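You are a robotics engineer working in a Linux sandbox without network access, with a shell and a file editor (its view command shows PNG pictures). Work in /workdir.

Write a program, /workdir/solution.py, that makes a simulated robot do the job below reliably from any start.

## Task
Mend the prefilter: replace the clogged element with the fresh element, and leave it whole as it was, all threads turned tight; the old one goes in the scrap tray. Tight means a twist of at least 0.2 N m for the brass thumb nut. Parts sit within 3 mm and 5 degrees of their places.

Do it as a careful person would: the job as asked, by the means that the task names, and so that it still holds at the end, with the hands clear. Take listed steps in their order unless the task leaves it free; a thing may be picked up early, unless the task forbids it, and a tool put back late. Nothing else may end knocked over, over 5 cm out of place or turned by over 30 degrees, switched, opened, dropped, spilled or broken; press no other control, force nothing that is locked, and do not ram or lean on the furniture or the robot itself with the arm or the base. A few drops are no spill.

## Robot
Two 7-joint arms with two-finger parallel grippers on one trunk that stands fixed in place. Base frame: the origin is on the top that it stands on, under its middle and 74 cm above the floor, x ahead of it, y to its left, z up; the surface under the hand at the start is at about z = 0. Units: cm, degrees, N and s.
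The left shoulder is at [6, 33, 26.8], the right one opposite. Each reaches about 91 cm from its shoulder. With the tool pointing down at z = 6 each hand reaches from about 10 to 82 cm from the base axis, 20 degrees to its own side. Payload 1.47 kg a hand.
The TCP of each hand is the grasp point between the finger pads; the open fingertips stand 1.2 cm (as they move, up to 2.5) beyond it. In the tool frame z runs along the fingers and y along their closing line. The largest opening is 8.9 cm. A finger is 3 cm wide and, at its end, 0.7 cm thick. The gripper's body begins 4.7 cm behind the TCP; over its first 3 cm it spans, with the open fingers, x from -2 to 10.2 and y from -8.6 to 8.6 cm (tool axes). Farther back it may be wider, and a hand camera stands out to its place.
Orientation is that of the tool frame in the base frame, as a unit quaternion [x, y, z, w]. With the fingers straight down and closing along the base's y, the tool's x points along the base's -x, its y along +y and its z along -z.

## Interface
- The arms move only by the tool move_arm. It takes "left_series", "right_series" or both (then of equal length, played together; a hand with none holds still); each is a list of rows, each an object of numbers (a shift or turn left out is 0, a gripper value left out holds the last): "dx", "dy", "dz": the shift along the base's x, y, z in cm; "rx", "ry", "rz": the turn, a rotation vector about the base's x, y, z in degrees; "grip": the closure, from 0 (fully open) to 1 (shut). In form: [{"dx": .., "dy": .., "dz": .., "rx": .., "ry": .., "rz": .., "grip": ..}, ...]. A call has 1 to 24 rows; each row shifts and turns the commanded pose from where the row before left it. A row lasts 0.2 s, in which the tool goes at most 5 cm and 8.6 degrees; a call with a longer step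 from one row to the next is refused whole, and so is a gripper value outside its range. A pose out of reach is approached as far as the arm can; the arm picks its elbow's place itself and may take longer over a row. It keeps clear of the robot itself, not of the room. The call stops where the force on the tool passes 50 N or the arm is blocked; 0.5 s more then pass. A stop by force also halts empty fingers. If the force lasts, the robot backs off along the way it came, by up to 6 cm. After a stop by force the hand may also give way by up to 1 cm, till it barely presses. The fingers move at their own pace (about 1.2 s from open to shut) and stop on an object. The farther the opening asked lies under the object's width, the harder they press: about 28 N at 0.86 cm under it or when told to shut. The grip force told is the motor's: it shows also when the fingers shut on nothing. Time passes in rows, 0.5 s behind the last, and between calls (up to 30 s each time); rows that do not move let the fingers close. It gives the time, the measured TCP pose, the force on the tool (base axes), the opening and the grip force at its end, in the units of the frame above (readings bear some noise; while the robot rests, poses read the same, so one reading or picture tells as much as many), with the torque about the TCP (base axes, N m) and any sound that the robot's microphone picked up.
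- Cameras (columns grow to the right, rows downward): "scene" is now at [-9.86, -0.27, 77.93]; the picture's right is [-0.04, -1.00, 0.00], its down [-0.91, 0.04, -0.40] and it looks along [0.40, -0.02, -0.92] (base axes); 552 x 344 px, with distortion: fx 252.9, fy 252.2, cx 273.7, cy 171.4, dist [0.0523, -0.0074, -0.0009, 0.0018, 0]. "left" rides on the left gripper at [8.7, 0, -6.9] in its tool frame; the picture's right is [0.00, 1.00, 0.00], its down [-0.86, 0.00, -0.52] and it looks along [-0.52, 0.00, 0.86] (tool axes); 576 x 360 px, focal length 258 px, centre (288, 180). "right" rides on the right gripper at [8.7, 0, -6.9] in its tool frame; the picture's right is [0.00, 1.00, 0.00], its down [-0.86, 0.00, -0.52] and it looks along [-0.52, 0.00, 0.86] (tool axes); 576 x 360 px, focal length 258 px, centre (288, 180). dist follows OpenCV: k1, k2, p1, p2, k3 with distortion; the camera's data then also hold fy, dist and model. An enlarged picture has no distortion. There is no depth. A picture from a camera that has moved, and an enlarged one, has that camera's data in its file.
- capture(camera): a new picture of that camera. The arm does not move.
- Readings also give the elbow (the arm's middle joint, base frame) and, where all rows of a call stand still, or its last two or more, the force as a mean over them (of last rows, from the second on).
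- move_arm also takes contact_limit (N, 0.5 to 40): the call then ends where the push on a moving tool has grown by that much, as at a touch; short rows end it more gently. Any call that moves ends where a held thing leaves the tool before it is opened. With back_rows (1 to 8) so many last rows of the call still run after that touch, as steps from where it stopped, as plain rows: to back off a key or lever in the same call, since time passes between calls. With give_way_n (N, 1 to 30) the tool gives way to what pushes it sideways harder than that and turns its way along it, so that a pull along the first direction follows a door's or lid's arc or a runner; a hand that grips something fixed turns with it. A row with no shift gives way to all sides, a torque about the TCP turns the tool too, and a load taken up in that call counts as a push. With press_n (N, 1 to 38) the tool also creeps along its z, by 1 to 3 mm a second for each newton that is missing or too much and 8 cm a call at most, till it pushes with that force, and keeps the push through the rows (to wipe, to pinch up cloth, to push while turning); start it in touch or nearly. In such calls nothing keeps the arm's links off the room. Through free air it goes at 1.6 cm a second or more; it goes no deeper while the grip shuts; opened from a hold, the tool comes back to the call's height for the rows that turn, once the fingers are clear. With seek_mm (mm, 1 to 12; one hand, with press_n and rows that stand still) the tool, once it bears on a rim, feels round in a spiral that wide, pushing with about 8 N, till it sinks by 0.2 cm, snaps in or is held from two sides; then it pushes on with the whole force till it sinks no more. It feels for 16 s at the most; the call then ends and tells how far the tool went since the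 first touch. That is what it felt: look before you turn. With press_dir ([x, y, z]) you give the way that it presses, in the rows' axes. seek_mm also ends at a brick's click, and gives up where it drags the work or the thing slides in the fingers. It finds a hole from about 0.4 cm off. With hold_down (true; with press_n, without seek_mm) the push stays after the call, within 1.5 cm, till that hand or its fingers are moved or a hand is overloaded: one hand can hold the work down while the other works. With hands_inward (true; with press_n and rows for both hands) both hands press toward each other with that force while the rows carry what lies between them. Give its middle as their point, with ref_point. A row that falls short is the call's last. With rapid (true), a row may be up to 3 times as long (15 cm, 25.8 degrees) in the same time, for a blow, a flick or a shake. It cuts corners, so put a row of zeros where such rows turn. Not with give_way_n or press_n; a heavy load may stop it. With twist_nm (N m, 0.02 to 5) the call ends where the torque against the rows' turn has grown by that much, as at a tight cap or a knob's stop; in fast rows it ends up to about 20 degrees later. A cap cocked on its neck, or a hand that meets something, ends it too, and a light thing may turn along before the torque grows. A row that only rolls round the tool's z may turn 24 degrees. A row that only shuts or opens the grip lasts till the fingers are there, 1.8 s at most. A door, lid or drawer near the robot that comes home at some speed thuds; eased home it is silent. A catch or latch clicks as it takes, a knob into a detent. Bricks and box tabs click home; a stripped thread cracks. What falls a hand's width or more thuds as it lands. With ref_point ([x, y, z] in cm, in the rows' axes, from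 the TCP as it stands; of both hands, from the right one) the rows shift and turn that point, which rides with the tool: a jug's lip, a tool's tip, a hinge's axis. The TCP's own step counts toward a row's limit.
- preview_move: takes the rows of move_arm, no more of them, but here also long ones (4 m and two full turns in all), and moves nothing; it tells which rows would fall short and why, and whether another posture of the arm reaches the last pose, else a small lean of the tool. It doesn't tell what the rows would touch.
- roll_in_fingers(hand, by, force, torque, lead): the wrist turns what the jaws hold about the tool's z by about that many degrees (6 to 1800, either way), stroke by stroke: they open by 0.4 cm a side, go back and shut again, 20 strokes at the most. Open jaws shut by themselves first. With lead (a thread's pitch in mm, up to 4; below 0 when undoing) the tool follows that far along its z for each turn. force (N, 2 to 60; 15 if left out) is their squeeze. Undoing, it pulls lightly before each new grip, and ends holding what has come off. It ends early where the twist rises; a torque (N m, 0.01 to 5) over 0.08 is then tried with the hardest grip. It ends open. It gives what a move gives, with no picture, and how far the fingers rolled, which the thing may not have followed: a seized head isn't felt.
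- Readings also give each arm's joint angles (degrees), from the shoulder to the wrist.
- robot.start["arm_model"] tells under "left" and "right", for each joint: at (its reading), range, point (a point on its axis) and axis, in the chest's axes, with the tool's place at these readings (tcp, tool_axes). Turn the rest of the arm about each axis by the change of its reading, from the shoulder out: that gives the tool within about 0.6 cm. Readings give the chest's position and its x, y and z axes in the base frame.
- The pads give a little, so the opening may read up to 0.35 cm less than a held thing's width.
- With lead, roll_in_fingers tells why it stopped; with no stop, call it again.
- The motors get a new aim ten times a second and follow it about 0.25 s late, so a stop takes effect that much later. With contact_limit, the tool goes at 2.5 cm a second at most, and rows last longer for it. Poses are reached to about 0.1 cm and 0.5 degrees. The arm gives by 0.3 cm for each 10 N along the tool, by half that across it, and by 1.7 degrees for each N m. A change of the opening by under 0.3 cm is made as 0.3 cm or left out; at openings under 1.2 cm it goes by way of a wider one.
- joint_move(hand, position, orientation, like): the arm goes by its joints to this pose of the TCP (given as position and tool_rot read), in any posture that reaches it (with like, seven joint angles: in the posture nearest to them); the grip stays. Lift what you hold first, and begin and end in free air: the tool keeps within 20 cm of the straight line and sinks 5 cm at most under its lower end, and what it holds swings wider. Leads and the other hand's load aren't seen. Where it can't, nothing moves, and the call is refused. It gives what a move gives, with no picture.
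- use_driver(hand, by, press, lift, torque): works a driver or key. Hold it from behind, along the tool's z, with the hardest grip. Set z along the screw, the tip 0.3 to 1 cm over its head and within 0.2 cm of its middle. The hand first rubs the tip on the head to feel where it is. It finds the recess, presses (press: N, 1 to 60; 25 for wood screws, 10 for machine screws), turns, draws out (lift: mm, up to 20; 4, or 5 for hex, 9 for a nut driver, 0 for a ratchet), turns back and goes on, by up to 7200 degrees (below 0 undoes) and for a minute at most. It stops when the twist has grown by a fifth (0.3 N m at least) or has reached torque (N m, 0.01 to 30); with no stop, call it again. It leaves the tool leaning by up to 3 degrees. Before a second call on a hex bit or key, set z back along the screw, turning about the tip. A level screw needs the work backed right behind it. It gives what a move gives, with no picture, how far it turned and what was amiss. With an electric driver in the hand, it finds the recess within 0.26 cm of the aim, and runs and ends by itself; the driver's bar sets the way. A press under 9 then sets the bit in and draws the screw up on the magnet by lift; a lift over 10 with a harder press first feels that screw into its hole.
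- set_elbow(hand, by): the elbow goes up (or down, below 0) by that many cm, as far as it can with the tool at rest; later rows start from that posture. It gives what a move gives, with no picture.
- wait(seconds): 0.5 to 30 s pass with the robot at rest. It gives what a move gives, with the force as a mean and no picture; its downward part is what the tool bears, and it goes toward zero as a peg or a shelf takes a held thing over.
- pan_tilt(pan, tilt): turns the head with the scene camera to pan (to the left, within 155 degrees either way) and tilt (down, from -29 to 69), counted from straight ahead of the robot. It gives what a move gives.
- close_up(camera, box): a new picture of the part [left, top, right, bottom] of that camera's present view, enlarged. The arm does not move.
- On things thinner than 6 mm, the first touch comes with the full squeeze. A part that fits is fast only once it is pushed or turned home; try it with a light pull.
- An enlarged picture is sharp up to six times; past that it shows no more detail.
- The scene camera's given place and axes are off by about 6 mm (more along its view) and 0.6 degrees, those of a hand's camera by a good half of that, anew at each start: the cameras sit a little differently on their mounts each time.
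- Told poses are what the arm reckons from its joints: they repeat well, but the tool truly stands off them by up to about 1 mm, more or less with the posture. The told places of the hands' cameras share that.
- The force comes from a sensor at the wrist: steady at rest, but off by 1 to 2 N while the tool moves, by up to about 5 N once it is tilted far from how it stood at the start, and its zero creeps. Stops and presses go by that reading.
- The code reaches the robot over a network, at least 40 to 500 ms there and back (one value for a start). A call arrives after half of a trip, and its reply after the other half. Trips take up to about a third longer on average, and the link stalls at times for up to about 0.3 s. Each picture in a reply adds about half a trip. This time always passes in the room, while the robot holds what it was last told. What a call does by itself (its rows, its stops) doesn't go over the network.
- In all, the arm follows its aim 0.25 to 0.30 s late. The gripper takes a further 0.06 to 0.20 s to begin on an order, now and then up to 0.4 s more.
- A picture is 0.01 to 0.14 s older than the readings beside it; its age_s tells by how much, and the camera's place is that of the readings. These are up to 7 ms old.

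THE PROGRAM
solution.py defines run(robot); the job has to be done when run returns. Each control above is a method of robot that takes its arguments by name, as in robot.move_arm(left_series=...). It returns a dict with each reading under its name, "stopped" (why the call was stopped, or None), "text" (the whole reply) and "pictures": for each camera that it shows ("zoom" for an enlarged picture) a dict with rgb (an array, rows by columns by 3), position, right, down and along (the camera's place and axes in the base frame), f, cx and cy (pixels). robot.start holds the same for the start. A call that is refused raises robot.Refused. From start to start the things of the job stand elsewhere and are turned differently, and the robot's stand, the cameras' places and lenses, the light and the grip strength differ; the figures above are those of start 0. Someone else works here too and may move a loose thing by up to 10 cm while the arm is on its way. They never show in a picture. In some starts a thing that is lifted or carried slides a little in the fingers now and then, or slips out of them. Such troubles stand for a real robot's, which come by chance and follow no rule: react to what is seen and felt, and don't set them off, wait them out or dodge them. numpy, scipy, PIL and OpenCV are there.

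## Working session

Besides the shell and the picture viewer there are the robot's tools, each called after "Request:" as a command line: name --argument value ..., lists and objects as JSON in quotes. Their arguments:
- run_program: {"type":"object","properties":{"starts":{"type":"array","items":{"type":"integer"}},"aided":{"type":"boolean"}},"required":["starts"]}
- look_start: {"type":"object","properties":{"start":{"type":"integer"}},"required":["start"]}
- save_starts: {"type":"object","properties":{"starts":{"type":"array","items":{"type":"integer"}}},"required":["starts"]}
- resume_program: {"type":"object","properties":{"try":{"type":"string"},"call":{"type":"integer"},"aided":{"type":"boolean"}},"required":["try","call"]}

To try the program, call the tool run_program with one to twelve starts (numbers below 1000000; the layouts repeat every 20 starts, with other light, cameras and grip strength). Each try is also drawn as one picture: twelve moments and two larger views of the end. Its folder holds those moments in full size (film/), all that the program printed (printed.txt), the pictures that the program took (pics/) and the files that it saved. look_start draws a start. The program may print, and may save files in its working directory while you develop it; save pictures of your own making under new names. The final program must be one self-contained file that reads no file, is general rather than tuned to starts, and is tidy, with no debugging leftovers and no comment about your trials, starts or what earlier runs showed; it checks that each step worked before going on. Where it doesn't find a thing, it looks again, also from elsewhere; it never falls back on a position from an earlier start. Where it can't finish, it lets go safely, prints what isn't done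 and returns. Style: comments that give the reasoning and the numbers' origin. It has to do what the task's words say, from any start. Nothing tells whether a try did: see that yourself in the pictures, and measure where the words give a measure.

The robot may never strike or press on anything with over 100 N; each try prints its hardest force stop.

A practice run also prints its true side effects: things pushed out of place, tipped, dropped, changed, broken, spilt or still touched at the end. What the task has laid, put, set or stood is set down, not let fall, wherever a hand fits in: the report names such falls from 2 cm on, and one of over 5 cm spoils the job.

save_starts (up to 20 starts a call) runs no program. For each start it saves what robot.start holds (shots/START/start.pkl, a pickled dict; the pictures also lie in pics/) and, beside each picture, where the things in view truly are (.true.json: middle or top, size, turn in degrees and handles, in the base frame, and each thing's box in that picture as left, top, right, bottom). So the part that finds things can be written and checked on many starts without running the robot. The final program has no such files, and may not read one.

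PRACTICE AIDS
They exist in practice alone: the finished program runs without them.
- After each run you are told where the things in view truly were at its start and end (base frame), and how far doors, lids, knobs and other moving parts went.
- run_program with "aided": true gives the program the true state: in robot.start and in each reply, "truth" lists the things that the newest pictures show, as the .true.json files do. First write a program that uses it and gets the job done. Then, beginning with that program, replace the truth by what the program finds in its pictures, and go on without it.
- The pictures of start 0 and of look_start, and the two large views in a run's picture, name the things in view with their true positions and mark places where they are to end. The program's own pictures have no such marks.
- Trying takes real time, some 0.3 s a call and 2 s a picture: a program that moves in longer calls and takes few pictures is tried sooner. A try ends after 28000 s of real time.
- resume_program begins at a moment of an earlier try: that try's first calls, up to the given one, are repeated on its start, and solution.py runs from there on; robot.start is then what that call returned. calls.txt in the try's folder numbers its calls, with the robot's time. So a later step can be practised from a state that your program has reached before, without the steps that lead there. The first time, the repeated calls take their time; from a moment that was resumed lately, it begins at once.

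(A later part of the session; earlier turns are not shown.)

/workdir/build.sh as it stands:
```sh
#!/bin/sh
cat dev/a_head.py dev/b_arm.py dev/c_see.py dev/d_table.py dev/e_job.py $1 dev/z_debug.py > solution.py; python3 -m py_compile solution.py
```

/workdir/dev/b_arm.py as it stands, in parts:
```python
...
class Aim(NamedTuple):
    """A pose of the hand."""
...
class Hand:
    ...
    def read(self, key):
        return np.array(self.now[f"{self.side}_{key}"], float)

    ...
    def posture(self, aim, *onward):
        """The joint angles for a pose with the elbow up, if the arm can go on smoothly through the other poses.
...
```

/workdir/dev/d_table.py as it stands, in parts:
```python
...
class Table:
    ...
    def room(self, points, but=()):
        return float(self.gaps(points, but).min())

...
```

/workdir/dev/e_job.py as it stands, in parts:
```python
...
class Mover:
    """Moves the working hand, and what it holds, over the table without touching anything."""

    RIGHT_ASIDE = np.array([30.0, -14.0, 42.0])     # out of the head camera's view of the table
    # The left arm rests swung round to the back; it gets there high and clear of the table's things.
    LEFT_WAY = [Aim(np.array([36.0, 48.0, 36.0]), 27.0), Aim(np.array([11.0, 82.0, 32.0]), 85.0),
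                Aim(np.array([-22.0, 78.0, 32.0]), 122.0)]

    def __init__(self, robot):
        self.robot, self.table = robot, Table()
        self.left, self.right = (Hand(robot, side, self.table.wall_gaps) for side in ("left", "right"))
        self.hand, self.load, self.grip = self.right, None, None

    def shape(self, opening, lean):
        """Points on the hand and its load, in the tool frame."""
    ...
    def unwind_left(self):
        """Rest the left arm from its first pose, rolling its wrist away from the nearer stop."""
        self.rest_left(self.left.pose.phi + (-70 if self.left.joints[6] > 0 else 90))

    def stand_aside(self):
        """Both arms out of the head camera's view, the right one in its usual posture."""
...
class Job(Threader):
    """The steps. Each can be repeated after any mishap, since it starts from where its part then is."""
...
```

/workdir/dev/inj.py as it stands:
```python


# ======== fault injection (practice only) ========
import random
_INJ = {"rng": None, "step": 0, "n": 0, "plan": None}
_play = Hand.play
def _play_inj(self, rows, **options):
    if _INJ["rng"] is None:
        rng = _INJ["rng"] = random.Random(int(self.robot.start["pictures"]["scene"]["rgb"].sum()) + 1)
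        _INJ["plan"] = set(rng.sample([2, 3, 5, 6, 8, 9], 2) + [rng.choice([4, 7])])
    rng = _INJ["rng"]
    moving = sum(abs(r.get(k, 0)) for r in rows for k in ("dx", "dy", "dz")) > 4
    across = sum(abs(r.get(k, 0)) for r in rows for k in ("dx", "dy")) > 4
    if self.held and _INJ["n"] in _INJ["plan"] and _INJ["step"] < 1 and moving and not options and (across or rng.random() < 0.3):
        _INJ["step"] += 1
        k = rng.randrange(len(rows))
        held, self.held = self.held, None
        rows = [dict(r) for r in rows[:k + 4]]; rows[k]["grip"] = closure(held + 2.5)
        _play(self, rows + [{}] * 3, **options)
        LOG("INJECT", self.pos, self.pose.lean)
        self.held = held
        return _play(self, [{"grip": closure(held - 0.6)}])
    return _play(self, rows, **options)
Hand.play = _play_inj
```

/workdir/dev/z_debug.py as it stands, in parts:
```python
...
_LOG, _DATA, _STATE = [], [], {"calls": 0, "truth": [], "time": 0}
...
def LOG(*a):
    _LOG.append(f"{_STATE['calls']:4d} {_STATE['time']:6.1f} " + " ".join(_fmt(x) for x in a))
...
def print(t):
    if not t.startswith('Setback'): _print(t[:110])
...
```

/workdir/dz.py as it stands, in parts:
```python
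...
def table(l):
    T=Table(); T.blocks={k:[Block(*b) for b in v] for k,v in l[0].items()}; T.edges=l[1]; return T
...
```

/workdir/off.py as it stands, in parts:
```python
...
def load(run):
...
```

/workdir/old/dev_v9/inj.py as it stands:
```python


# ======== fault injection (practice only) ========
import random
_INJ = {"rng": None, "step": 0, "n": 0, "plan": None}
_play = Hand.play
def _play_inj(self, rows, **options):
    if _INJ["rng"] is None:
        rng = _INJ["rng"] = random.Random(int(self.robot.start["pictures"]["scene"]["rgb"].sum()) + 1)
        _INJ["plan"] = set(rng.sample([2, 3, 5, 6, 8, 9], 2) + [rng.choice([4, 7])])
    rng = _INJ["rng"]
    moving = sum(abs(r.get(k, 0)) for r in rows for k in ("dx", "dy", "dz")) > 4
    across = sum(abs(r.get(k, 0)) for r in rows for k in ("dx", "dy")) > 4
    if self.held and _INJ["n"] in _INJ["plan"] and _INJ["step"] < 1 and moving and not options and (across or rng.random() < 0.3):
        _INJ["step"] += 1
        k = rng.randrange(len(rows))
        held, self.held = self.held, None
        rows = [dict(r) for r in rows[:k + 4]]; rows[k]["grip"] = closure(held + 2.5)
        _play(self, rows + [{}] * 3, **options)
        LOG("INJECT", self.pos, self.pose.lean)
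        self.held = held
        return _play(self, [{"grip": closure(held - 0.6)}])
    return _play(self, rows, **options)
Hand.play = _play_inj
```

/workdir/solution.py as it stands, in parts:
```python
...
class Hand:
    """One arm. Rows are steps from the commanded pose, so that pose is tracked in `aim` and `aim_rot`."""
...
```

Request:
run_program --starts '[335,340,346,351,352,354,355,357,358,359]' --aided true

```text
start 335: the program ran to its end; ended at 1910 s after 840 calls; force stops 0; side effects: none; picture: runs/063_start335/film.png
truly, at the start (base frame, cm): fresh element middle [19.3, 12.0, 2.5], turned -70.0 degrees; filter cover middle [23.0, 6.7, 7.7], turned -135.0 degrees; brass thumb nut middle [26.4, 10.1, 12.3], turned -135.0 degrees; brass thumb nut middle [19.6, 3.3, 12.3], turned -135.0 degrees; clogged element middle [23.0, 6.7, 6.5], turned -135.0 degrees; scrap top [13.8, -15.2, 0.4], turned -135.0 degrees; leaflet middle [49.8, 6.3, 13.3], turned -130.0 degrees
truly, at the end (base frame, cm): fresh element middle [22.9, 6.7, 6.5], turned -155.0 degrees; filter cover middle [23.0, 6.7, 7.7], turned -135.0 degrees; brass thumb nut middle [26.4, 10.1, 12.3], turned -7.0 degrees; brass thumb nut middle [19.6, 3.3, 12.3], turned -134.0 degrees; clogged element middle [14.5, -15.6, 2.9], turned -67.0 degrees; scrap top [13.8, -15.2, 0.4], turned -135.0 degrees; leaflet middle [50.1, 6.1, 13.3], turned -130.0 degrees; scrap tray middle [13.8, -15.2, 1.1], turned -135.0 degrees
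The filter is mended.

start 340: the program ran to its end; ended at 1131 s after 652 calls; force stops 0; side effects: none; picture: runs/063_start340/film.png
truly, at the start (base frame, cm): fresh element middle [31.3, 3.0, 2.5], turned 113.0 degrees; filter cover middle [26.5, 10.2, 7.7], turned -135.0 degrees; brass thumb nut middle [29.9, 13.6, 12.3], turned -135.0 degrees; brass thumb nut middle [23.1, 6.9, 12.3], turned -135.0 degrees; clogged element middle [26.5, 10.2, 6.5], turned -135.0 degrees; scrap top [17.3, -11.7, 0.4], turned -135.0 degrees; leaflet middle [65.2, 19.3, 13.3], turned -156.0 degrees; scrap tray middle [17.3, -11.7, 1.1], turned -135.0 degrees
truly, at the end (base frame, cm): fresh element middle [26.5, 10.2, 6.5], turned 48.0 degrees; filter cover middle [26.5, 10.1, 7.7], turned -135.0 degrees; brass thumb nut middle [29.9, 13.6, 12.3], turned -74.0 degrees; brass thumb nut middle [23.1, 6.9, 12.3], turned -57.0 degrees; clogged element middle [17.5, -11.5, 2.0], turned -133.0 degrees; scrap top [17.3, -11.7, 0.4], turned -135.0 degrees; scrap tray middle [17.3, -11.7, 1.1], turned -135.0 degrees
The filter is mended.

start 346: the program ran to its end; ended at 2189 s after 1014 calls; force stops 0; side effects: none; picture: runs/063_start346/film.png
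truly, at the start (base frame, cm): fresh element middle [33.3, 12.9, 2.5], turned -24.0 degrees; filter cover middle [23.0, 6.7, 7.7], turned -135.0 degrees; brass thumb nut middle [26.4, 10.1, 12.3], turned -135.0 degrees; brass thumb nut middle [19.6, 3.3, 12.3], turned -135.0 degrees; clogged element middle [23.0, 6.7, 6.5], turned -135.0 degrees; scrap top [13.4, -10.5, 0.4], turned -148.0 degrees; leaflet middle [60.8, 10.7, 13.3], turned -126.0 degrees; scrap tray middle [13.4, -10.5, 1.1], turned -148.0 degrees
truly, at the end (base frame, cm): fresh element middle [23.0, 6.7, 6.5], turned 94.0 degrees; filter cover middle [23.1, 6.8, 7.7], turned 45.0 degrees; brass thumb nut middle [26.4, 10.1, 12.3], turned -52.0 degrees; brass thumb nut middle [19.6, 3.3, 12.3], turned 85.0 degrees; clogged element middle [13.4, -10.6, 2.9], turned -93.0 degrees; scrap top [13.4, -10.5, 0.4], turned -148.0 degrees; scrap tray middle [13.4, -10.5, 1.1], turned -148.0 degrees
The filter is mended.

start 351: the program ran to its end; ended at 1586 s after 848 calls; force stops 0; side effects: none; picture: runs/063_start351/film.png
truly, at the start (base frame, cm): fresh element middle [14.8, 10.8, 2.5], turned 179.0 degrees; filter cover middle [26.5, 10.2, 7.7], turned -135.0 degrees; brass thumb nut middle [29.9, 13.6, 12.3], turned -135.0 degrees; brass thumb nut middle [23.1, 6.9, 12.3], turned -135.0 degrees; clogged element middle [26.5, 10.2, 6.5], turned -135.0 degrees; scrap top [17.3, -11.7, 0.4], turned -135.0 degrees; leaflet middle [50.9, 6.6, 13.3], turned -127.0 degrees; scrap tray middle [17.3, -11.7, 1.1], turned -135.0 degrees
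truly, at the end (base frame, cm): fresh element middle [26.5, 10.2, 6.5], turned 107.0 degrees; filter cover middle [26.5, 10.2, 7.7], turned 45.0 degrees; brass thumb nut middle [29.9, 13.6, 12.3], turned 55.0 degrees; brass thumb nut middle [23.1, 6.9, 12.3], turned -177.0 degrees; clogged element middle [17.6, -11.3, 2.9], turned -45.0 degrees; scrap top [17.3, -11.6, 0.4], turned -135.0 degrees; scrap tray middle [17.3, -11.6, 1.1], turned -135.0 degrees; leaflet middle [50.9, 6.6, 13.3], turned -127.0 degrees
The filter is mended.

start 352: the program ran to its end; ended at 1762 s after 901 calls; force stops 0; side effects: sf nut on the floor; picture: runs/063_start352/film.png
truly, at the start (base frame, cm): fresh element middle [12.1, 1.3, 2.5], turned 31.0 degrees; filter cover middle [26.5, 10.2, 7.7], turned -135.0 degrees; brass thumb nut middle [29.9, 13.6, 12.3], turned -135.0 degrees; brass thumb nut middle [23.1, 6.9, 12.3], turned -135.0 degrees; clogged element middle [26.5, 10.2, 6.5], turned -135.0 degrees; scrap top [17.3, -11.7, 0.4], turned -135.0 degrees; leaflet middle [51.0, 1.1, 13.3], turned -138.0 degrees; scrap tray middle [17.3, -11.7, 1.1], turned -135.0 degrees
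truly, at the end (base frame, cm): fresh element middle [26.5, 10.3, 6.5], turned 93.0 degrees; filter cover middle [26.6, 10.2, 7.7], turned -135.0 degrees; brass thumb nut middle [-274.6, 204.1, -72.7], turned -29.0 degrees; brass thumb nut middle [23.1, 6.9, 12.3], turned 17.0 degrees; clogged element middle [17.3, -11.6, 2.0], turned -31.0 degrees; scrap top [17.3, -11.7, 0.4], turned -135.0 degrees; leaflet middle [51.0, 1.1, 13.3], turned -138.0 degrees; scrap tray middle [17.3, -11.7, 1.1], turned -135.0 degrees
Not done: fit the second nut; tighten the nuts; see that the clogged element is still in the tray.

start 354: the program ran to its end; ended at 1504 s after 730 calls; force stops 0; side effects: none; picture: runs/063_start354/film.png
truly, at the start (base frame, cm): fresh element middle [13.0, 13.1, 2.5], turned 52.0 degrees; filter cover middle [26.5, 10.2, 7.7], turned -135.0 degrees; brass thumb nut middle [29.9, 13.6, 12.3], turned -135.0 degrees; brass thumb nut middle [23.1, 6.9, 12.3], turned -135.0 degrees; clogged element middle [26.5, 10.2, 6.5], turned -135.0 degrees; scrap top [17.3, -11.7, 0.4], turned -135.0 degrees; leaflet middle [64.6, 16.9, 13.3], turned -123.0 degrees
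truly, at the end (base frame, cm): fresh element middle [26.5, 10.2, 6.5], turned 56.0 degrees; filter cover middle [26.5, 10.3, 7.7], turned -135.0 degrees; brass thumb nut middle [29.9, 13.6, 12.3], turned -59.0 degrees; brass thumb nut middle [23.1, 6.9, 12.3], turned -45.0 degrees; clogged element middle [17.4, -11.4, 2.9], turned -58.0 degrees; scrap top [17.3, -11.7, 0.4], turned -135.0 degrees; scrap tray middle [17.3, -11.7, 1.1], turned -135.0 degrees
The filter is mended.

start 355: the program ran to its end; ended at 1546 s after 756 calls; force stops 0; side effects: none; picture: runs/063_start355/film.png
truly, at the start (base frame, cm): fresh element middle [19.3, 12.0, 2.5], turned -70.0 degrees; filter cover middle [23.0, 6.7, 7.7], turned -135.0 degrees; brass thumb nut middle [26.4, 10.1, 12.3], turned -135.0 degrees; brass thumb nut middle [19.6, 3.3, 12.3], turned -135.0 degrees; clogged element middle [23.0, 6.7, 6.5], turned -135.0 degrees; scrap top [13.8, -15.2, 0.4], turned -135.0 degrees; leaflet middle [49.8, 6.3, 13.3], turned -130.0 degrees; scrap tray middle [13.8, -15.2, 1.1], turned -135.0 degrees
truly, at the end (base frame, cm): fresh element middle [23.0, 6.7, 6.5], turned -136.0 degrees; filter cover middle [23.0, 6.7, 7.7], turned 45.0 degrees; brass thumb nut middle [26.4, 10.1, 12.3], turned 100.0 degrees; brass thumb nut middle [19.6, 3.3, 12.3], turned -109.0 degrees; clogged element middle [13.8, -11.9, 2.0], turned 84.0 degrees; scrap top [13.6, -14.6, 0.4], turned -135.0 degrees; leaflet middle [49.8, 6.3, 13.3], turned -130.0 degrees; scrap tray middle [13.6, -14.6, 1.1], turned -135.0 degrees
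The filter is mended.

start 357: the program ran to its end; ended at 2327 s after 1169 calls; force stops 0; side effects: none; picture: runs/063_start357/film.png
truly, at the start (base frame, cm): fresh element middle [19.1, 15.4, 2.5], turned -136.0 degrees; filter cover middle [26.5, 10.2, 7.7], turned -135.0 degrees; brass thumb nut middle [29.9, 13.6, 12.3], turned -135.0 degrees; brass thumb nut middle [23.1, 6.9, 12.3], turned -135.0 degrees; clogged element middle [26.5, 10.2, 6.5], turned -135.0 degrees; scrap top [18.7, -6.6, 0.4], turned 45.0 degrees; leaflet middle [59.7, 10.3, 13.3], turned -139.0 degrees
truly, at the end (base frame, cm): fresh element middle [26.5, 10.3, 6.5], turned 178.0 degrees; filter cover middle [26.5, 10.3, 7.7], turned -135.0 degrees; brass thumb nut middle [29.9, 13.6, 12.3], turned 8.0 degrees; brass thumb nut middle [23.1, 6.9, 12.3], turned -51.0 degrees; clogged element middle [18.7, -6.4, 2.9], turned -52.0 degrees; scrap top [18.8, -6.6, 0.4], turned 45.0 degrees; scrap tray middle [18.8, -6.6, 1.1], turned 45.0 degrees
The filter is mended.

start 358: the program ran to its end; ended at 1970 s after 969 calls; force stops 0; side effects: none; picture: runs/063_start358/film.png
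truly, at the start (base frame, cm): fresh element middle [30.4, -3.7, 2.5], turned -151.0 degrees; filter cover middle [26.5, 10.3, 7.7], turned -135.0 degrees; brass thumb nut middle [29.9, 13.6, 12.3], turned -135.0 degrees; brass thumb nut middle [23.1, 6.9, 12.3], turned -135.0 degrees; clogged element middle [26.5, 10.3, 6.5], turned -135.0 degrees; scrap top [17.3, -11.7, 0.4], turned -135.0 degrees; leaflet middle [60.9, 18.6, 13.3], turned -123.0 degrees; scrap tray middle [17.3, -11.7, 1.1], turned -135.0 degrees
truly, at the end (base frame, cm): fresh element middle [26.5, 10.3, 6.5], turned -136.0 degrees; filter cover middle [26.5, 10.2, 7.7], turned -135.0 degrees; brass thumb nut middle [29.9, 13.6, 12.3], turned 141.0 degrees; brass thumb nut middle [23.1, 6.9, 12.3], turned -163.0 degrees; clogged element middle [17.5, -11.6, 2.9], turned -57.0 degrees; scrap top [17.3, -11.6, 0.4], turned -135.0 degrees; scrap tray middle [17.3, -11.6, 1.1], turned -135.0 degrees
The filter is mended.

start 359: the program ran to its end; ended at 1409 s after 780 calls; force stops 0; side effects: none; picture: runs/063_start359/film.png
truly, at the start (base frame, cm): fresh element middle [27.4, 19.3, 2.5], turned 139.0 degrees; filter cover middle [30.1, 13.8, 7.7], turned -135.0 degrees; brass thumb nut middle [33.4, 17.2, 12.3], turned -135.0 degrees; brass thumb nut middle [26.7, 10.4, 12.3], turned -135.0 degrees; clogged element middle [30.1, 13.8, 6.5], turned -135.0 degrees; scrap top [20.9, -8.1, 0.4], turned -135.0 degrees; leaflet middle [69.5, 18.2, 13.3], turned -129.0 degrees
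truly, at the end (base frame, cm): fresh element middle [30.0, 13.7, 6.5], turned 68.0 degrees; filter cover middle [30.1, 13.9, 7.7], turned -135.0 degrees; brass thumb nut middle [33.4, 17.2, 12.3], turned 129.0 degrees; brass thumb nut middle [26.7, 10.4, 12.3], turned 89.0 degrees; clogged element middle [21.0, -7.9, 2.9], turned -61.0 degrees; scrap top [20.9, -8.1, 0.4], turned -135.0 degrees; scrap tray middle [20.9, -8.1, 1.1], turned -135.0 degrees
The filter is mended.
```

```bash
cd /workdir && python3 sm.py 063 900 | sed 's/<[0-9]*  (1[0-9][^>]*> *//g' | cut -c1-700
```

```text
== 063_start335  840 1909.8 The filter is mended.
||p | 
  121 DROP(26,22,18) ex-100!(26,22,0.9,t0) exL+28!(29,49,0.9,t180) g pL | G p | G p ex+23!(14,-16,2.8,t0) | ex+24!(19,12,2.6,t0) G 
  257 DROP(23,7,20) ex+21!(23,7,6.6,t0) g p ex+31!(31,-18,2.5,t-1) G i i i ex+21!(23,7,6.5,t0) | ex+30!(36,20,3.7,t-1) G 
  367 DROP(23,7,24) ex+8!(26,10,10.0,t30) ex+2!(26,10,10.1,t32) ex+4!(26,10,10.1,t31) g p ex+21!(23,7,6.5,t0) ex+9!(38,15,2.3,t90) ex+14!(37,15,2.2,t89) g ex-5!(36,18,2.6,t85) ex+18!(31,20,2.5,t92) g90 p ex+21!(23,7,6.6,t0) ex+27!(42,23,3.7,t-1) G i | ex+32!(24,-6,0.8,t0) G i | ex+30!(30,29,0.9,t180) g77 p ex+20t90 g <637 stopped in row 8 (right hand): the held thing left the tool; the> ex+21t90 g p ex+21t90 g90 p ex+33 G i ||ex+23 |
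== 063_start340  652 1130.5 The filter is mended.
||p | p | G 
  139 DROP(41,-0,24) ex+33 ex+32 G p | G 
  194 DROP(22,-5,26) ex+20t89 ex+21t89 g <219 stopped in row 4 (right hand): the held thing left the tool; the> ex+22t89 ex+24t89 g p ex+23t89 | ex+27 G 
  294 DROP(29,7,20) ex+22 ex+20 G i ex+22 | ex+36 G i | ex+31 G i i i i | ex+31 G i ||ex+22t89 |
== 063_start346 1014 2189.2 The filter is mended.
||
  74 DROP(29,21,18) ex-100!(29,21,0.9,t0) exL+24t50 g pL | p | G p | G p ex+22 | ex+28 G 
  254 DROP(23,7,20) ex-16!(23,7,6.3,t94) ex-9!(27,11,3.8,t-6) ex+14t89 g p ex+23t89 g90 p ex+29 G i ex+21 | ex-2!(27,-4,3.5,t85 e1.4 t90) ex+16t90 g 
  402 DROP(30,-6,18) ex+17t90 ex+18t90 g <435  (22.00 -11.19 39.30) (48.50 56.00 27.60 70.50 -26.20 59.60 -3.9> p <436  (21.98 -11.30 39.39) (48.50 55.90 27.60 70.60 -26.20 59.50 -3.8> ex+21 ex+15t90 <465  (23.58 -12.80 39.78) (45.80 54.30 16.10 65.20 16.90 77.40 58.10> <466  (23.58 -12.80 39.78) (45.80 54.30 16.10 65.30 16.90 77.40 58.10> <467  (23.10 -1 ......  the arm can: row 1> p ex+20 ex+19t90 ex+18t90 g p ex+18t90 g90 p ex+18t90 g p ex+16t90 g90 p ex+34 G i | ex+24t52 ex+23t52 g p ex+24t54 g50 <696 stopped in row 9 (right hand): the held thing left the tool; the> ex-100!(30,-10,0.9,t0) ex+24t50 g p ex+28t50 g50 p ex+31 G i | ex+30 G i i i i ||ex+22 |
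== 063_start351  848 1585.9 The filter is mended.
||p | p | G p | G p ex+23 | ex+29 G i ex+20 | ex+27 G 
  245 DROP(38,21,24) ex+8!(32,22,3.5,t67 e1.2 t90) ex+15t90 g p ex+20 ex+16t90 g90 p ex+30 G i | ex+32 G 
  374 DROP(24,1,18) ex-100!(24,1,0.9,t0) ex-100!(23,7,11.3,t0) ex+29t180 g p ex+30!(13,2,0.9,t180) g77 p ex+22t90 g p ex+24t90 g90 p ex+32 G i | ex+32 G 
  641 DROP(29,16,17) ex-100!(29,16,0.9,t0) ex-100!(30,14,11.3,t0) ex+32 G [694 the place is out of reach] <696 right hand out of reach, approached as far as the arm can: row 2> <697 right hand out of reach, approached as far as the arm can: row 1> p ex+32 G i ||ex+22 |
== 063_start352  901 1761.6 Not done: fit the second nut; tighten the nuts; see that the clogged e
||p | p | G p | G 
  167 DROP(23,0,24) ex-100!(23,0,2.5,t0) ex+22t89 [203 something is in the fingers' way] ex+22t89 [228 something is in the fingers' way] ex+22t89 g pL ex+22t89 g p ex+24t89 | ex+28 G i ex+21 | ex+31 G 
  404 DROP(27,10,24) ex+8t19 ex+1t19 ex-2t19 g-17.66 p ex+21 ex+31 G i | ex+31 G i i i i | ex+32 G 
  578 DROP(30,14,18) ex-100!(30,14,0.9,t0) ex-100!(30,14,11.3,t0) [682 the second nut is not in sight] ex-100!(30,14,0.9,t0) ex-100!(30,14,11.3,t0) [786 the second nut is not in sight] ex-100!(30,14,0.9,t0) ex-100!(30,14,11.3,t0) [894 the second nut is not in sight]
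== 063_start354  730 1503.9 The filter is mended.
||p | 
  122 DROP(30,23,18) ex-100!(30,23,0.9,t0) ex+20t90 <155 right hand out of reach, approached as far as the arm can: row 2> [155 a pose is out of reach] <158 right hand out of reach, approached as far as the arm can: row 1> <159 right hand out of reach, approached as far as the arm can: row 1> <160 e stopped (left hand): the arm was blocked (upper arm on the oth> ex+20t90 g p | G p | G p ex+22 | ex+30 G 
  275 DROP(13,13,20) ex+29 G i ex+21 | ex+33 G 
  335 DROP(31,-3,24) ex-29!(29,-0,4.2,t50) ex+15t130 g p ex+21 ex+14t129 g40 p ex+19t89 g90 p ex+35 G i | ex+31 G i | ex+20t90 g90 p ex+33 G i ||ex+22 |
== 063_start355  756 1545.7 The filter is mended.
||
  78 DROP(21,0,18) ex-100!(21,0,0.9,t0) ex-100!(20,3,11.3,t0) ex+22t50 g ex+21t90 <147  (21.02 -10.90 39.98) (51.70 54.20 21.40 49.50 10.10 97.00 57.40> <148  (22.90 -10.59 36.59) (49.30 61.20 20.10 35.80 8.40 105.30 53.70> <149  (23.70 -10.90 35.92) (47.90 62.50 19.00 49.90 8.00 91.00 49.20)> <150  (23.69 -10.92 35.99) (47.90 62.40 19.00 49.90 8.00 91.00 49.20)> <151  (23.39 -11.22 37.29) (47.90 59.80 19.10 63.00 8.70 80.40 48.20)> <152  (23.39 -11.22 37.29) (47.80 59.80 19.20 62.90 8.70 80.50 48.20)> g90 <153  (23.10 - ...... 70) (47.60 56.70 19.60 62.60 9.10 83.60 49.40)> p | p | G p | G 
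  246 DROP(18,-8,26) ex-100!(18,-8,2.5,t0) ex+24t89 g p ex+23t89 | ex+24 G i ex+22 | ex+32 G 
  402 DROP(25,9,24) ex-6!(24,6,8.9,t-3) ex-5!(27,9,9.8,t26) ex+16t90 g pL ex+19 ex+16t90 g90 p ex+35 G i | ex+33 G i | ex+31 G i ||ex+22t89 |
== 063_start357 1169 2326.7 The filter is mended.
||p | ex-100!(30,14,0.9,t0) ex+30 
  144 DROP(30,11,18) ex-17!(30,9,2.4,t90) ex-100!(30,14,11.3,t0) ex+28t180 g pL | G p | G 
  252 DROP(26,10,20) ex+23!(26,10,6.5,t0) g p ex+22!(19,-6,2.9,t-1) | ex+29!(19,15,2.6,t0) [311 something is in the fingers' way] ex+24!(22,20,2.5,t2) ex+28!(22,20,2.5,t0) G i ex+20!(26,10,6.6,t-1) | ex+30!(40,18,3.6,t0) G ex-22!(44,22,2.2,t90) ex+17!(49,20,2.4,t88) g 
  424 DROP(37,18,18) ex-8!(32,14,4.0,t188) ex+16t90 g <485 stopped in row 6 (left hand): the held thing left the tool; the > ex-100!(42,22,3.7,t0) ex+10t90 g p ex+21 ex+14t90 <740 right hand out of reach, approached as far as the arm can: row 1> ex+29!(32,19,0.9,t180) g77 p ex+27t50 g50 p ex+30 G ex-100!(28,25,0.9,t0) exL+28t180 g pL ex+29!(29,26,0.9,t180) g77 ex-100!(30,25,0.9,t0) ex+25t50 g p ex+25t50 g50 p ex+30 G i ||ex+21 |
== 063_start358  969 1969.6 The filter is mended.
||p | 
  124 DROP(32,-12,18) ex+28 ex+31 G p | G <165 stopped in row 8 (right hand): the held thing left the tool; the> ex+21 g 
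  183 DROP(37,19,21) ex-12!(32,15,2.5,t90) ex+13t31 g p | G p ex+22 | ex+29 G i ex+21 | ex+16t90 g <327 stopped in row 4 (right hand): the held thing left the tool; the> ex+16t90 ex+18t90 g p ex+19 ex+14t90 g90 p+0.9 <522 right hand out of reach, approached as far as the arm can: row 1> ex+20 ex+28 G i | ex+30 G i | ex+31 G 
  654 DROP(42,-12,18) ex-100!(42,-12,0.9,t0) ex+27!(37,-11,1.0,t180) g77 p ex+22t90 g p ex+20t90 g90 ex-100!(38,-7,0.9,t0) ex+28t180 g77 p ex+20t90 g90 p ex+33 G i ||ex+22 |
== 063_start359  780 1409.0 The filter is mended.
||
  77 DROP(22,8,18) ex-100!(22,8,0.9,t0) ex+21t90 g p | p | G 
  181 DROP(35,0,24) ex-28!(32,3,3.9,t58) ex+23t90 g p | G p ex+23 | ex+22 G i ex+21 | ex+17t90 g90 p ex+33 G i | ex+20t90 g90 
  376 DROP(36,-14,15) ex+32 ex+32 G i | ex+31 G <483 stopped in row 8 (right hand): the held thing left the tool; the> ex+29t54 ex+30t54 g ex+22t90 g90 ex-100!(37,-0,0.9,t0) ex+29!(35,-5,0.8,t178) g77 p ex+21t90 g90 p ex+31 G i ||ex+23 |
```

```bash
cd /workdir && grep -v guesses runs/063_start354/log.txt | awk '$1>=122 && $1<=185' | cut -c1-330; sed -n '152,163p' runs/063_start354/calls.txt; grep -l "arm was blocked" runs/0[4-6]*/log.txt; grep -h "arm was blocked" runs/0[4-6]*/log.txt | cut -c1-200
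```

```text
 122  318.4    ! move_arm heard: thud
 122  318.4 INJECT [29.52 23.29 17.70] 0.13
 123  320.1 TROUBLE it slipped out of the fingers
 125  321.6 go_over 0 ([27.12 26.48 17.30] 127.00 0.00) z 17.30 2
 128  324.2 go_over 0 ([33.50 23.78 17.30] 7.00 0.00) z 17.30 2
 130  329.1 examine second nut right -1.00 [29.53 23.29 0.90 0.00 0.00 0.00] (TRUE (38.50 19.30 0.90) -124.00 0) ()
 134  337.8 repose ([30.00 -14.00 42.00] 38.37 0.00) [38.00 -30.00 -0.00 113.00 -0.00 97.00 0.00] [37.00 -30.00 1.00 113.00 0.00 97.00 -0.00] [-2.00 -39.00 55.00]
 140  337.8 go_over 0 ([27.58 27.23 17.30] -13.00 0.00) z 17.30 2
 145  348.1 go_over 0 ([24.42 29.40 17.30] 107.00 0.00) z 17.30 2
 151  357.5 examine second nut right 0.20 [16.05 30.39 1.47 69.54 90.00 0.00] (TRUE (15.80 30.40 1.30) -16.00 90) ((0.19 90) (0.06 0) (0.05 180) (0.05 50) (0.05 178) (0.01 90) (-0.00 143))
 151  357.5   grips ((4.21 -101 -25 0) (4.60 -86 -25 0) (4.88 -101 -25 0) (5.13 -86 -25 0))
 152  357.5 go_over 0 ([17.97 30.04 3.05] -20.46 -25) z 17.62 2
 155  364.6    ! move_arm right hand out of reach, approached as far as the arm can: row 2 (row 2: the arm would meet the other arm; short by 0.2 cm and 7.0
 155  364.6 TROUBLE a pose is out of reach
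 158  368.0    ! move_arm right hand out of reach, approached as far as the arm can: row 1 (row 1: the arm would meet the other arm; short by 2.5 cm and 0.0
 159  368.9    ! move_arm right hand out of reach, approached as far as the arm can: row 1 (row 1: the arm would meet the other arm; short by 2.7 cm and 0.0 | stopped in row 1 (left hand): the arm was blocked (upper arm on the other arm); the commanded pose is now the measured one
 160  369.9    ! joint_move stopped (left hand): the arm was blocked (upper arm on the other arm); the commanded pose is now the measured one
 160  369.9 repose ([22.68 21.52 30.00] 55.20 0.00) [73.00 19.00 0.00 81.00 -0.00 80.00 18.00] [70.00 51.00 8.00 48.00 -3.00 90.00 19.00] [14.00 -8.00 41.00]
 161  369.9    ? preview right hand would fall short: row 1, 2 (row 1: the arm would meet the other arm; short by 9.2 cm and 0.0 degrees; no clear posture reaches the last pose from here; it does with the tool turned by [29.0
 162  369.9 go_over 0 ([28.00 6.00 36.00] 60.57 0.00) z 36.00 2
 165  377.2 repose ([30.00 -14.00 42.00] 38.37 0.00) [38.00 -30.00 -0.00 113.00 -0.00 97.00 0.00] [38.00 -30.00 1.00 113.00 0.00 97.00 0.00] [-2.00 -39.00 55.00]
 166  377.2 go_over 0 ([24.24 27.95 17.30] 94.00 0.00) z 17.30 2
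 171  384.3 go_over 0 ([26.83 25.13 17.30] -26.00 0.00) z 17.30 2
 174  390.1 examine second nut right 0.20 [15.80 30.43 1.29 75.00 90.00 0.00] (TRUE (15.80 30.40 1.30) -16.00 90) ((0.20 90) (0.08 53) (0.07 0) (0.06 180) (0.06 47) (0.05 180) (0.02 137))
 174  390.1   grips ((5.39 -96 -25 0) (5.99 -96 -25 0) (6.37 -81 -25 0) (6.83 -111 -25 0))
 175  390.1 go_over 0 ([17.75 30.27 3.05] -15.00 -25) z 17.62 2
 181  407.2 grip second nut 1.80 [0.10 -0.40 0.10] False 0 [65.00 50.00 11.00 80.00 21.00 54.00 74.00]
 183  409.9 go_over 0 ([37.22 -12.56 3.05] 18.47 -25) z 17.90 2
152 359.9 s preview_move
153 361.0 s move_arm
154 363.3 s move_arm
155 364.6 s move_arm
156 365.9 s move_arm
157 366.9 s move_arm
158 368.0 s move_arm
159 368.9 s move_arm
160 369.9 s joint_move
161 370.2 s preview_move
162 370.6 s preview_move
163 373.7 s move_arm
runs/053_start216/log.txt
runs/063_start354/log.txt
  80  250.5    ! move_arm the right forearm leant on something, up to 45 N | stopped in row 7 (right hand): the arm was blocked (forearm on something outside); the commanded pose is now the measured o
 159  368.9    ! move_arm right hand out of reach, approached as far as the arm can: row 1 (row 1: the arm would meet the other arm; short by 2.7 cm and 0.0 | stopped in row 1 (left hand): the arm was
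 160  369.9    ! joint_move stopped (left hand): the arm was blocked (upper arm on the other arm); the commanded pose is now the measured one
```

```bash
cd /workdir && cat > /tmp/room.py <<'E'

def run(robot):
    j = Job(robot); j.unwind_left(); j.stand_aside()
    ims = []
    robot.pan_tilt(pan=100, tilt=25)
    ims.append(robot.capture(camera="scene")["pictures"]["scene"]["rgb"])
    cv2.imwrite("room.png", np.hstack(ims)[..., ::-1])
    LOG(j.left.joints, j.left.posture(Aim(np.array([-29.0, 89.0, 32.0]), 122.0)))
    print(_LOG[-1][:200])
E
cat dev/a_head.py dev/b_arm.py dev/c_see.py dev/d_table.py dev/e_job.py dev/z_debug.py /tmp/room.py > solution.py; python3 -m py_compile solution.py
```

```text
(no output)
```

Request:
run_program --starts '[330,333,335,339]' --aided true

```text
start 330: the program ran to its end; ended at 18 s after 9 calls; force stops 0; side effects: none; picture: runs/064_start330/film.png
truly, at the start (base frame, cm): fresh element middle [11.3, 10.2, 2.5], turned 146.0 degrees; filter cover middle [33.6, 17.3, 7.7], turned -135.0 degrees; brass thumb nut middle [37.0, 20.7, 12.3], turned -135.0 degrees; brass thumb nut middle [30.2, 13.9, 12.3], turned -135.0 degrees; clogged element middle [33.6, 17.3, 6.5], turned -135.0 degrees; scrap top [24.4, -4.6, 0.4], turned -135.0 degrees; leaflet middle [56.4, 13.6, 13.3], turned -149.0 degrees; scrap tray middle [24.4, -4.6, 1.1], turned -135.0 degrees
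truly, at the end (base frame, cm): fresh element middle [11.3, 10.2, 2.5], turned 146.0 degrees; filter cover middle [33.6, 17.3, 7.7], turned -135.0 degrees; clogged element middle [33.6, 17.3, 6.5], turned -135.0 degrees; scrap top [24.4, -4.6, 0.4], turned -135.0 degrees; scrap tray middle [24.4, -4.6, 1.1], turned -135.0 degrees
   0    0.0 [-118.50 10.20 -3.90 89.30 0.70 80.50 -0.50] None

start 333: the program ran to its end; ended at 20 s after 9 calls; force stops 0; side effects: none; picture: runs/064_start333/film.png
truly, at the start (base frame, cm): fresh element middle [37.7, 16.0, 2.5], turned 89.0 degrees; filter cover middle [26.5, 10.3, 7.7], turned -135.0 degrees; brass thumb nut middle [29.9, 13.6, 12.3], turned -135.0 degrees; brass thumb nut middle [23.1, 6.9, 12.3], turned -135.0 degrees; clogged element middle [26.5, 10.3, 6.5], turned -135.0 degrees; scrap top [21.1, -6.0, 0.4], turned 110.0 degrees; scrap tray middle [21.1, -6.0, 1.1], turned 110.0 degrees; leaflet middle [65.3, 15.3, 13.3], turned -139.0 degrees
truly, at the end (base frame, cm): fresh element middle [37.7, 16.0, 2.5], turned 89.0 degrees; filter cover middle [26.5, 10.3, 7.7], turned -135.0 degrees; brass thumb nut middle [29.9, 13.6, 12.3], turned -135.0 degrees; brass thumb nut middle [23.1, 6.9, 12.3], turned -135.0 degrees; clogged element middle [26.5, 10.3, 6.5], turned -135.0 degrees; scrap top [21.1, -6.0, 0.4], turned 110.0 degrees; scrap tray middle [21.1, -6.0, 1.1], turned 110.0 degrees
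   0    0.0 [-117.50 10.30 -4.80 89.10 0.90 80.70 -0.30] None

start 335: the program ran to its end; ended at 22 s after 9 calls; force stops 0; side effects: none; picture: runs/064_start335/film.png
truly, at the start (base frame, cm): fresh element middle [19.3, 12.0, 2.5], turned -70.0 degrees; filter cover middle [23.0, 6.7, 7.7], turned -135.0 degrees; brass thumb nut middle [26.4, 10.1, 12.3], turned -135.0 degrees; brass thumb nut middle [19.6, 3.3, 12.3], turned -135.0 degrees; clogged element middle [23.0, 6.7, 6.5], turned -135.0 degrees; scrap top [13.8, -15.2, 0.4], turned -135.0 degrees; leaflet middle [49.8, 6.3, 13.3], turned -130.0 degrees
truly, at the end (base frame, cm): fresh element middle [19.3, 12.0, 2.5], turned -70.0 degrees; filter cover middle [23.0, 6.7, 7.7], turned -135.0 degrees; brass thumb nut middle [26.4, 10.1, 12.3], turned -135.0 degrees; brass thumb nut middle [19.6, 3.3, 12.3], turned -135.0 degrees; clogged element middle [23.0, 6.7, 6.5], turned -135.0 degrees; scrap top [13.8, -15.2, 0.4], turned -135.0 degrees; leaflet middle [49.8, 6.3, 13.3], turned -130.0 degrees; scrap tray middle [13.8, -15.2, 1.1], turned -135.0 degrees
   0    0.0 [-118.40 10.10 -4.00 89.50 0.80 80.20 -0.70] None

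start 339: the program ran to its end; ended at 20 s after 9 calls; force stops 0; side effects: none; picture: runs/064_start339/film.png
truly, at the start (base frame, cm): fresh element middle [27.4, 19.3, 2.5], turned 139.0 degrees; filter cover middle [30.1, 13.8, 7.7], turned -135.0 degrees; brass thumb nut middle [33.4, 17.2, 12.3], turned -135.0 degrees; brass thumb nut middle [26.7, 10.4, 12.3], turned -135.0 degrees; clogged element middle [30.1, 13.8, 6.5], turned -135.0 degrees; scrap top [20.9, -8.1, 0.4], turned -135.0 degrees; leaflet middle [69.6, 18.1, 13.3], turned -129.0 degrees; scrap tray middle [20.9, -8.1, 1.1], turned -135.0 degrees
truly, at the end (base frame, cm): fresh element middle [27.4, 19.3, 2.5], turned 139.0 degrees; filter cover middle [30.1, 13.8, 7.7], turned -135.0 degrees; brass thumb nut middle [33.4, 17.2, 12.3], turned -135.0 degrees; brass thumb nut middle [26.7, 10.4, 12.3], turned -135.0 degrees; clogged element middle [30.1, 13.8, 6.5], turned -135.0 degrees; scrap top [20.9, -8.1, 0.4], turned -135.0 degrees; scrap tray middle [20.9, -8.1, 1.1], turned -135.0 degrees
   0    0.0 [-118.40 10.20 -4.00 89.40 0.70 80.70 -0.50] None
```

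```bash
cd /workdir && python3 - <<'E'
import cv2,glob,numpy as np
I=[cv2.imread(f) for f in sorted(glob.glob('runs/064_*/room.png'))]
cv2.imwrite('pics/m.png',np.vstack([np.hstack(I[:2]),np.hstack(I[2:])]))
E
```

```text
(no output)
```

View /workdir/pics/m.png

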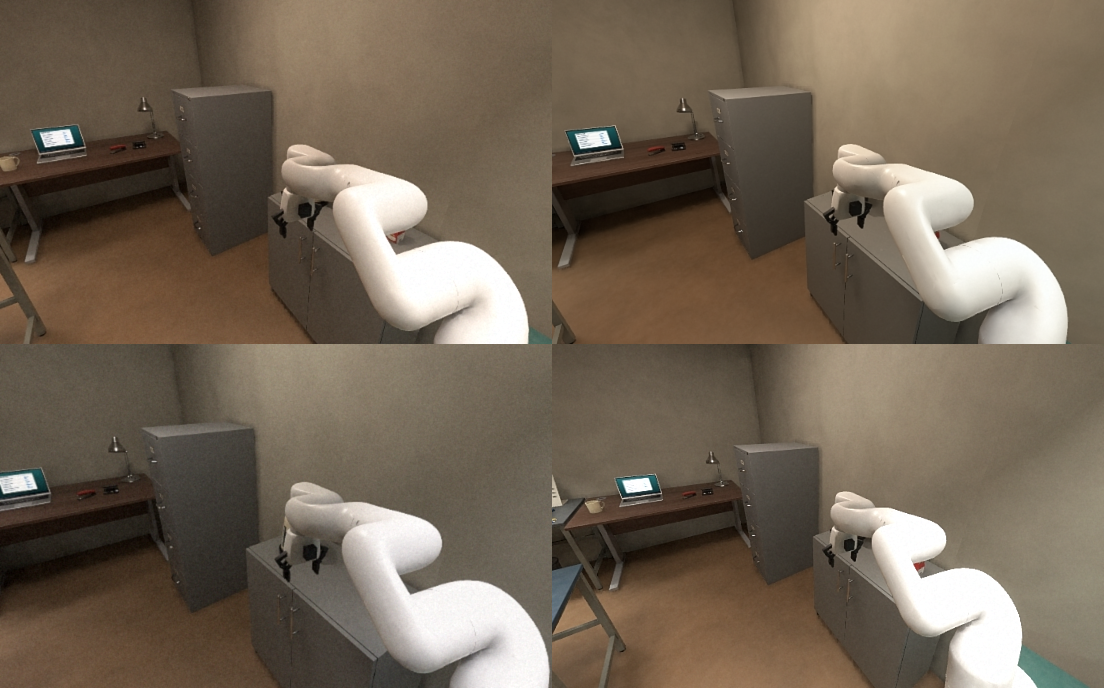

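```bash
cd /workdir && cat > t49.py <<'E'
import pickle,glob,types,numpy as np
import solution as S
st=pickle.load(open('shots/0/start.pkl','rb'))
h=S.Hand(types.SimpleNamespace(start=st),'left',lambda p:100.)
for p,phi in (((-22,78,32),122),((-36,83,25),130),((-34,84,25),128),((-33,83,26),128)):
    j=h.posture(S.Aim(np.array(p,float),phi)); print(p,j and np.round(j))
E
python3 t49.py; grep -n "LEFT_WAY" dev/*.py
```

```text
(-22, 78, 32) [-122.   10.    0.   89.    0.   80.    0.]
(-36, 83, 25) [-130.   40.    0.   57.    0.   83.   -0.]
(-34, 84, 25) [-128.   38.    0.   60.    0.   82.   -0.]
(-33, 83, 26) [-128.   34.    0.   64.    0.   81.    0.]
dev/e_job.py:24:    LEFT_WAY = [Aim(np.array([36.0, 48.0, 36.0]), 27.0), Aim(np.array([11.0, 82.0, 32.0]), 85.0),
dev/e_job.py:148:        self.left.move(self.LEFT_WAY[0]._replace(phi=phi))
dev/e_job.py:149:        for aim in self.LEFT_WAY[1:]:
dev/e_job.py:162:            self.rest_left(self.LEFT_WAY[0].phi)
dev/e_job.py:172:            for aim in self.LEFT_WAY[1::-1] if hand is self.left else []:
```

```bash
cd /workdir && python3 - <<'E'
p='dev/e_job.py'; s=open(p).read()
a='Aim(np.array([-22.0, 78.0, 32.0]), 122.0)]'
b='Aim(np.array([-34.0, 84.0, 25.0]), 128.0)]'
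assert a in s; s=s.replace(a,b)
a="    # The left arm rests swung round to the back; it gets there high and clear of the table's things.\n"
b="    # The left arm rests stretched out to the back, away from the right one; it gets there high over the table.\n"
assert a in s; s=s.replace(a,b)
open(p,'w').write(s)
E
./build.sh dev/inj.py
```

```text
(no output)
```

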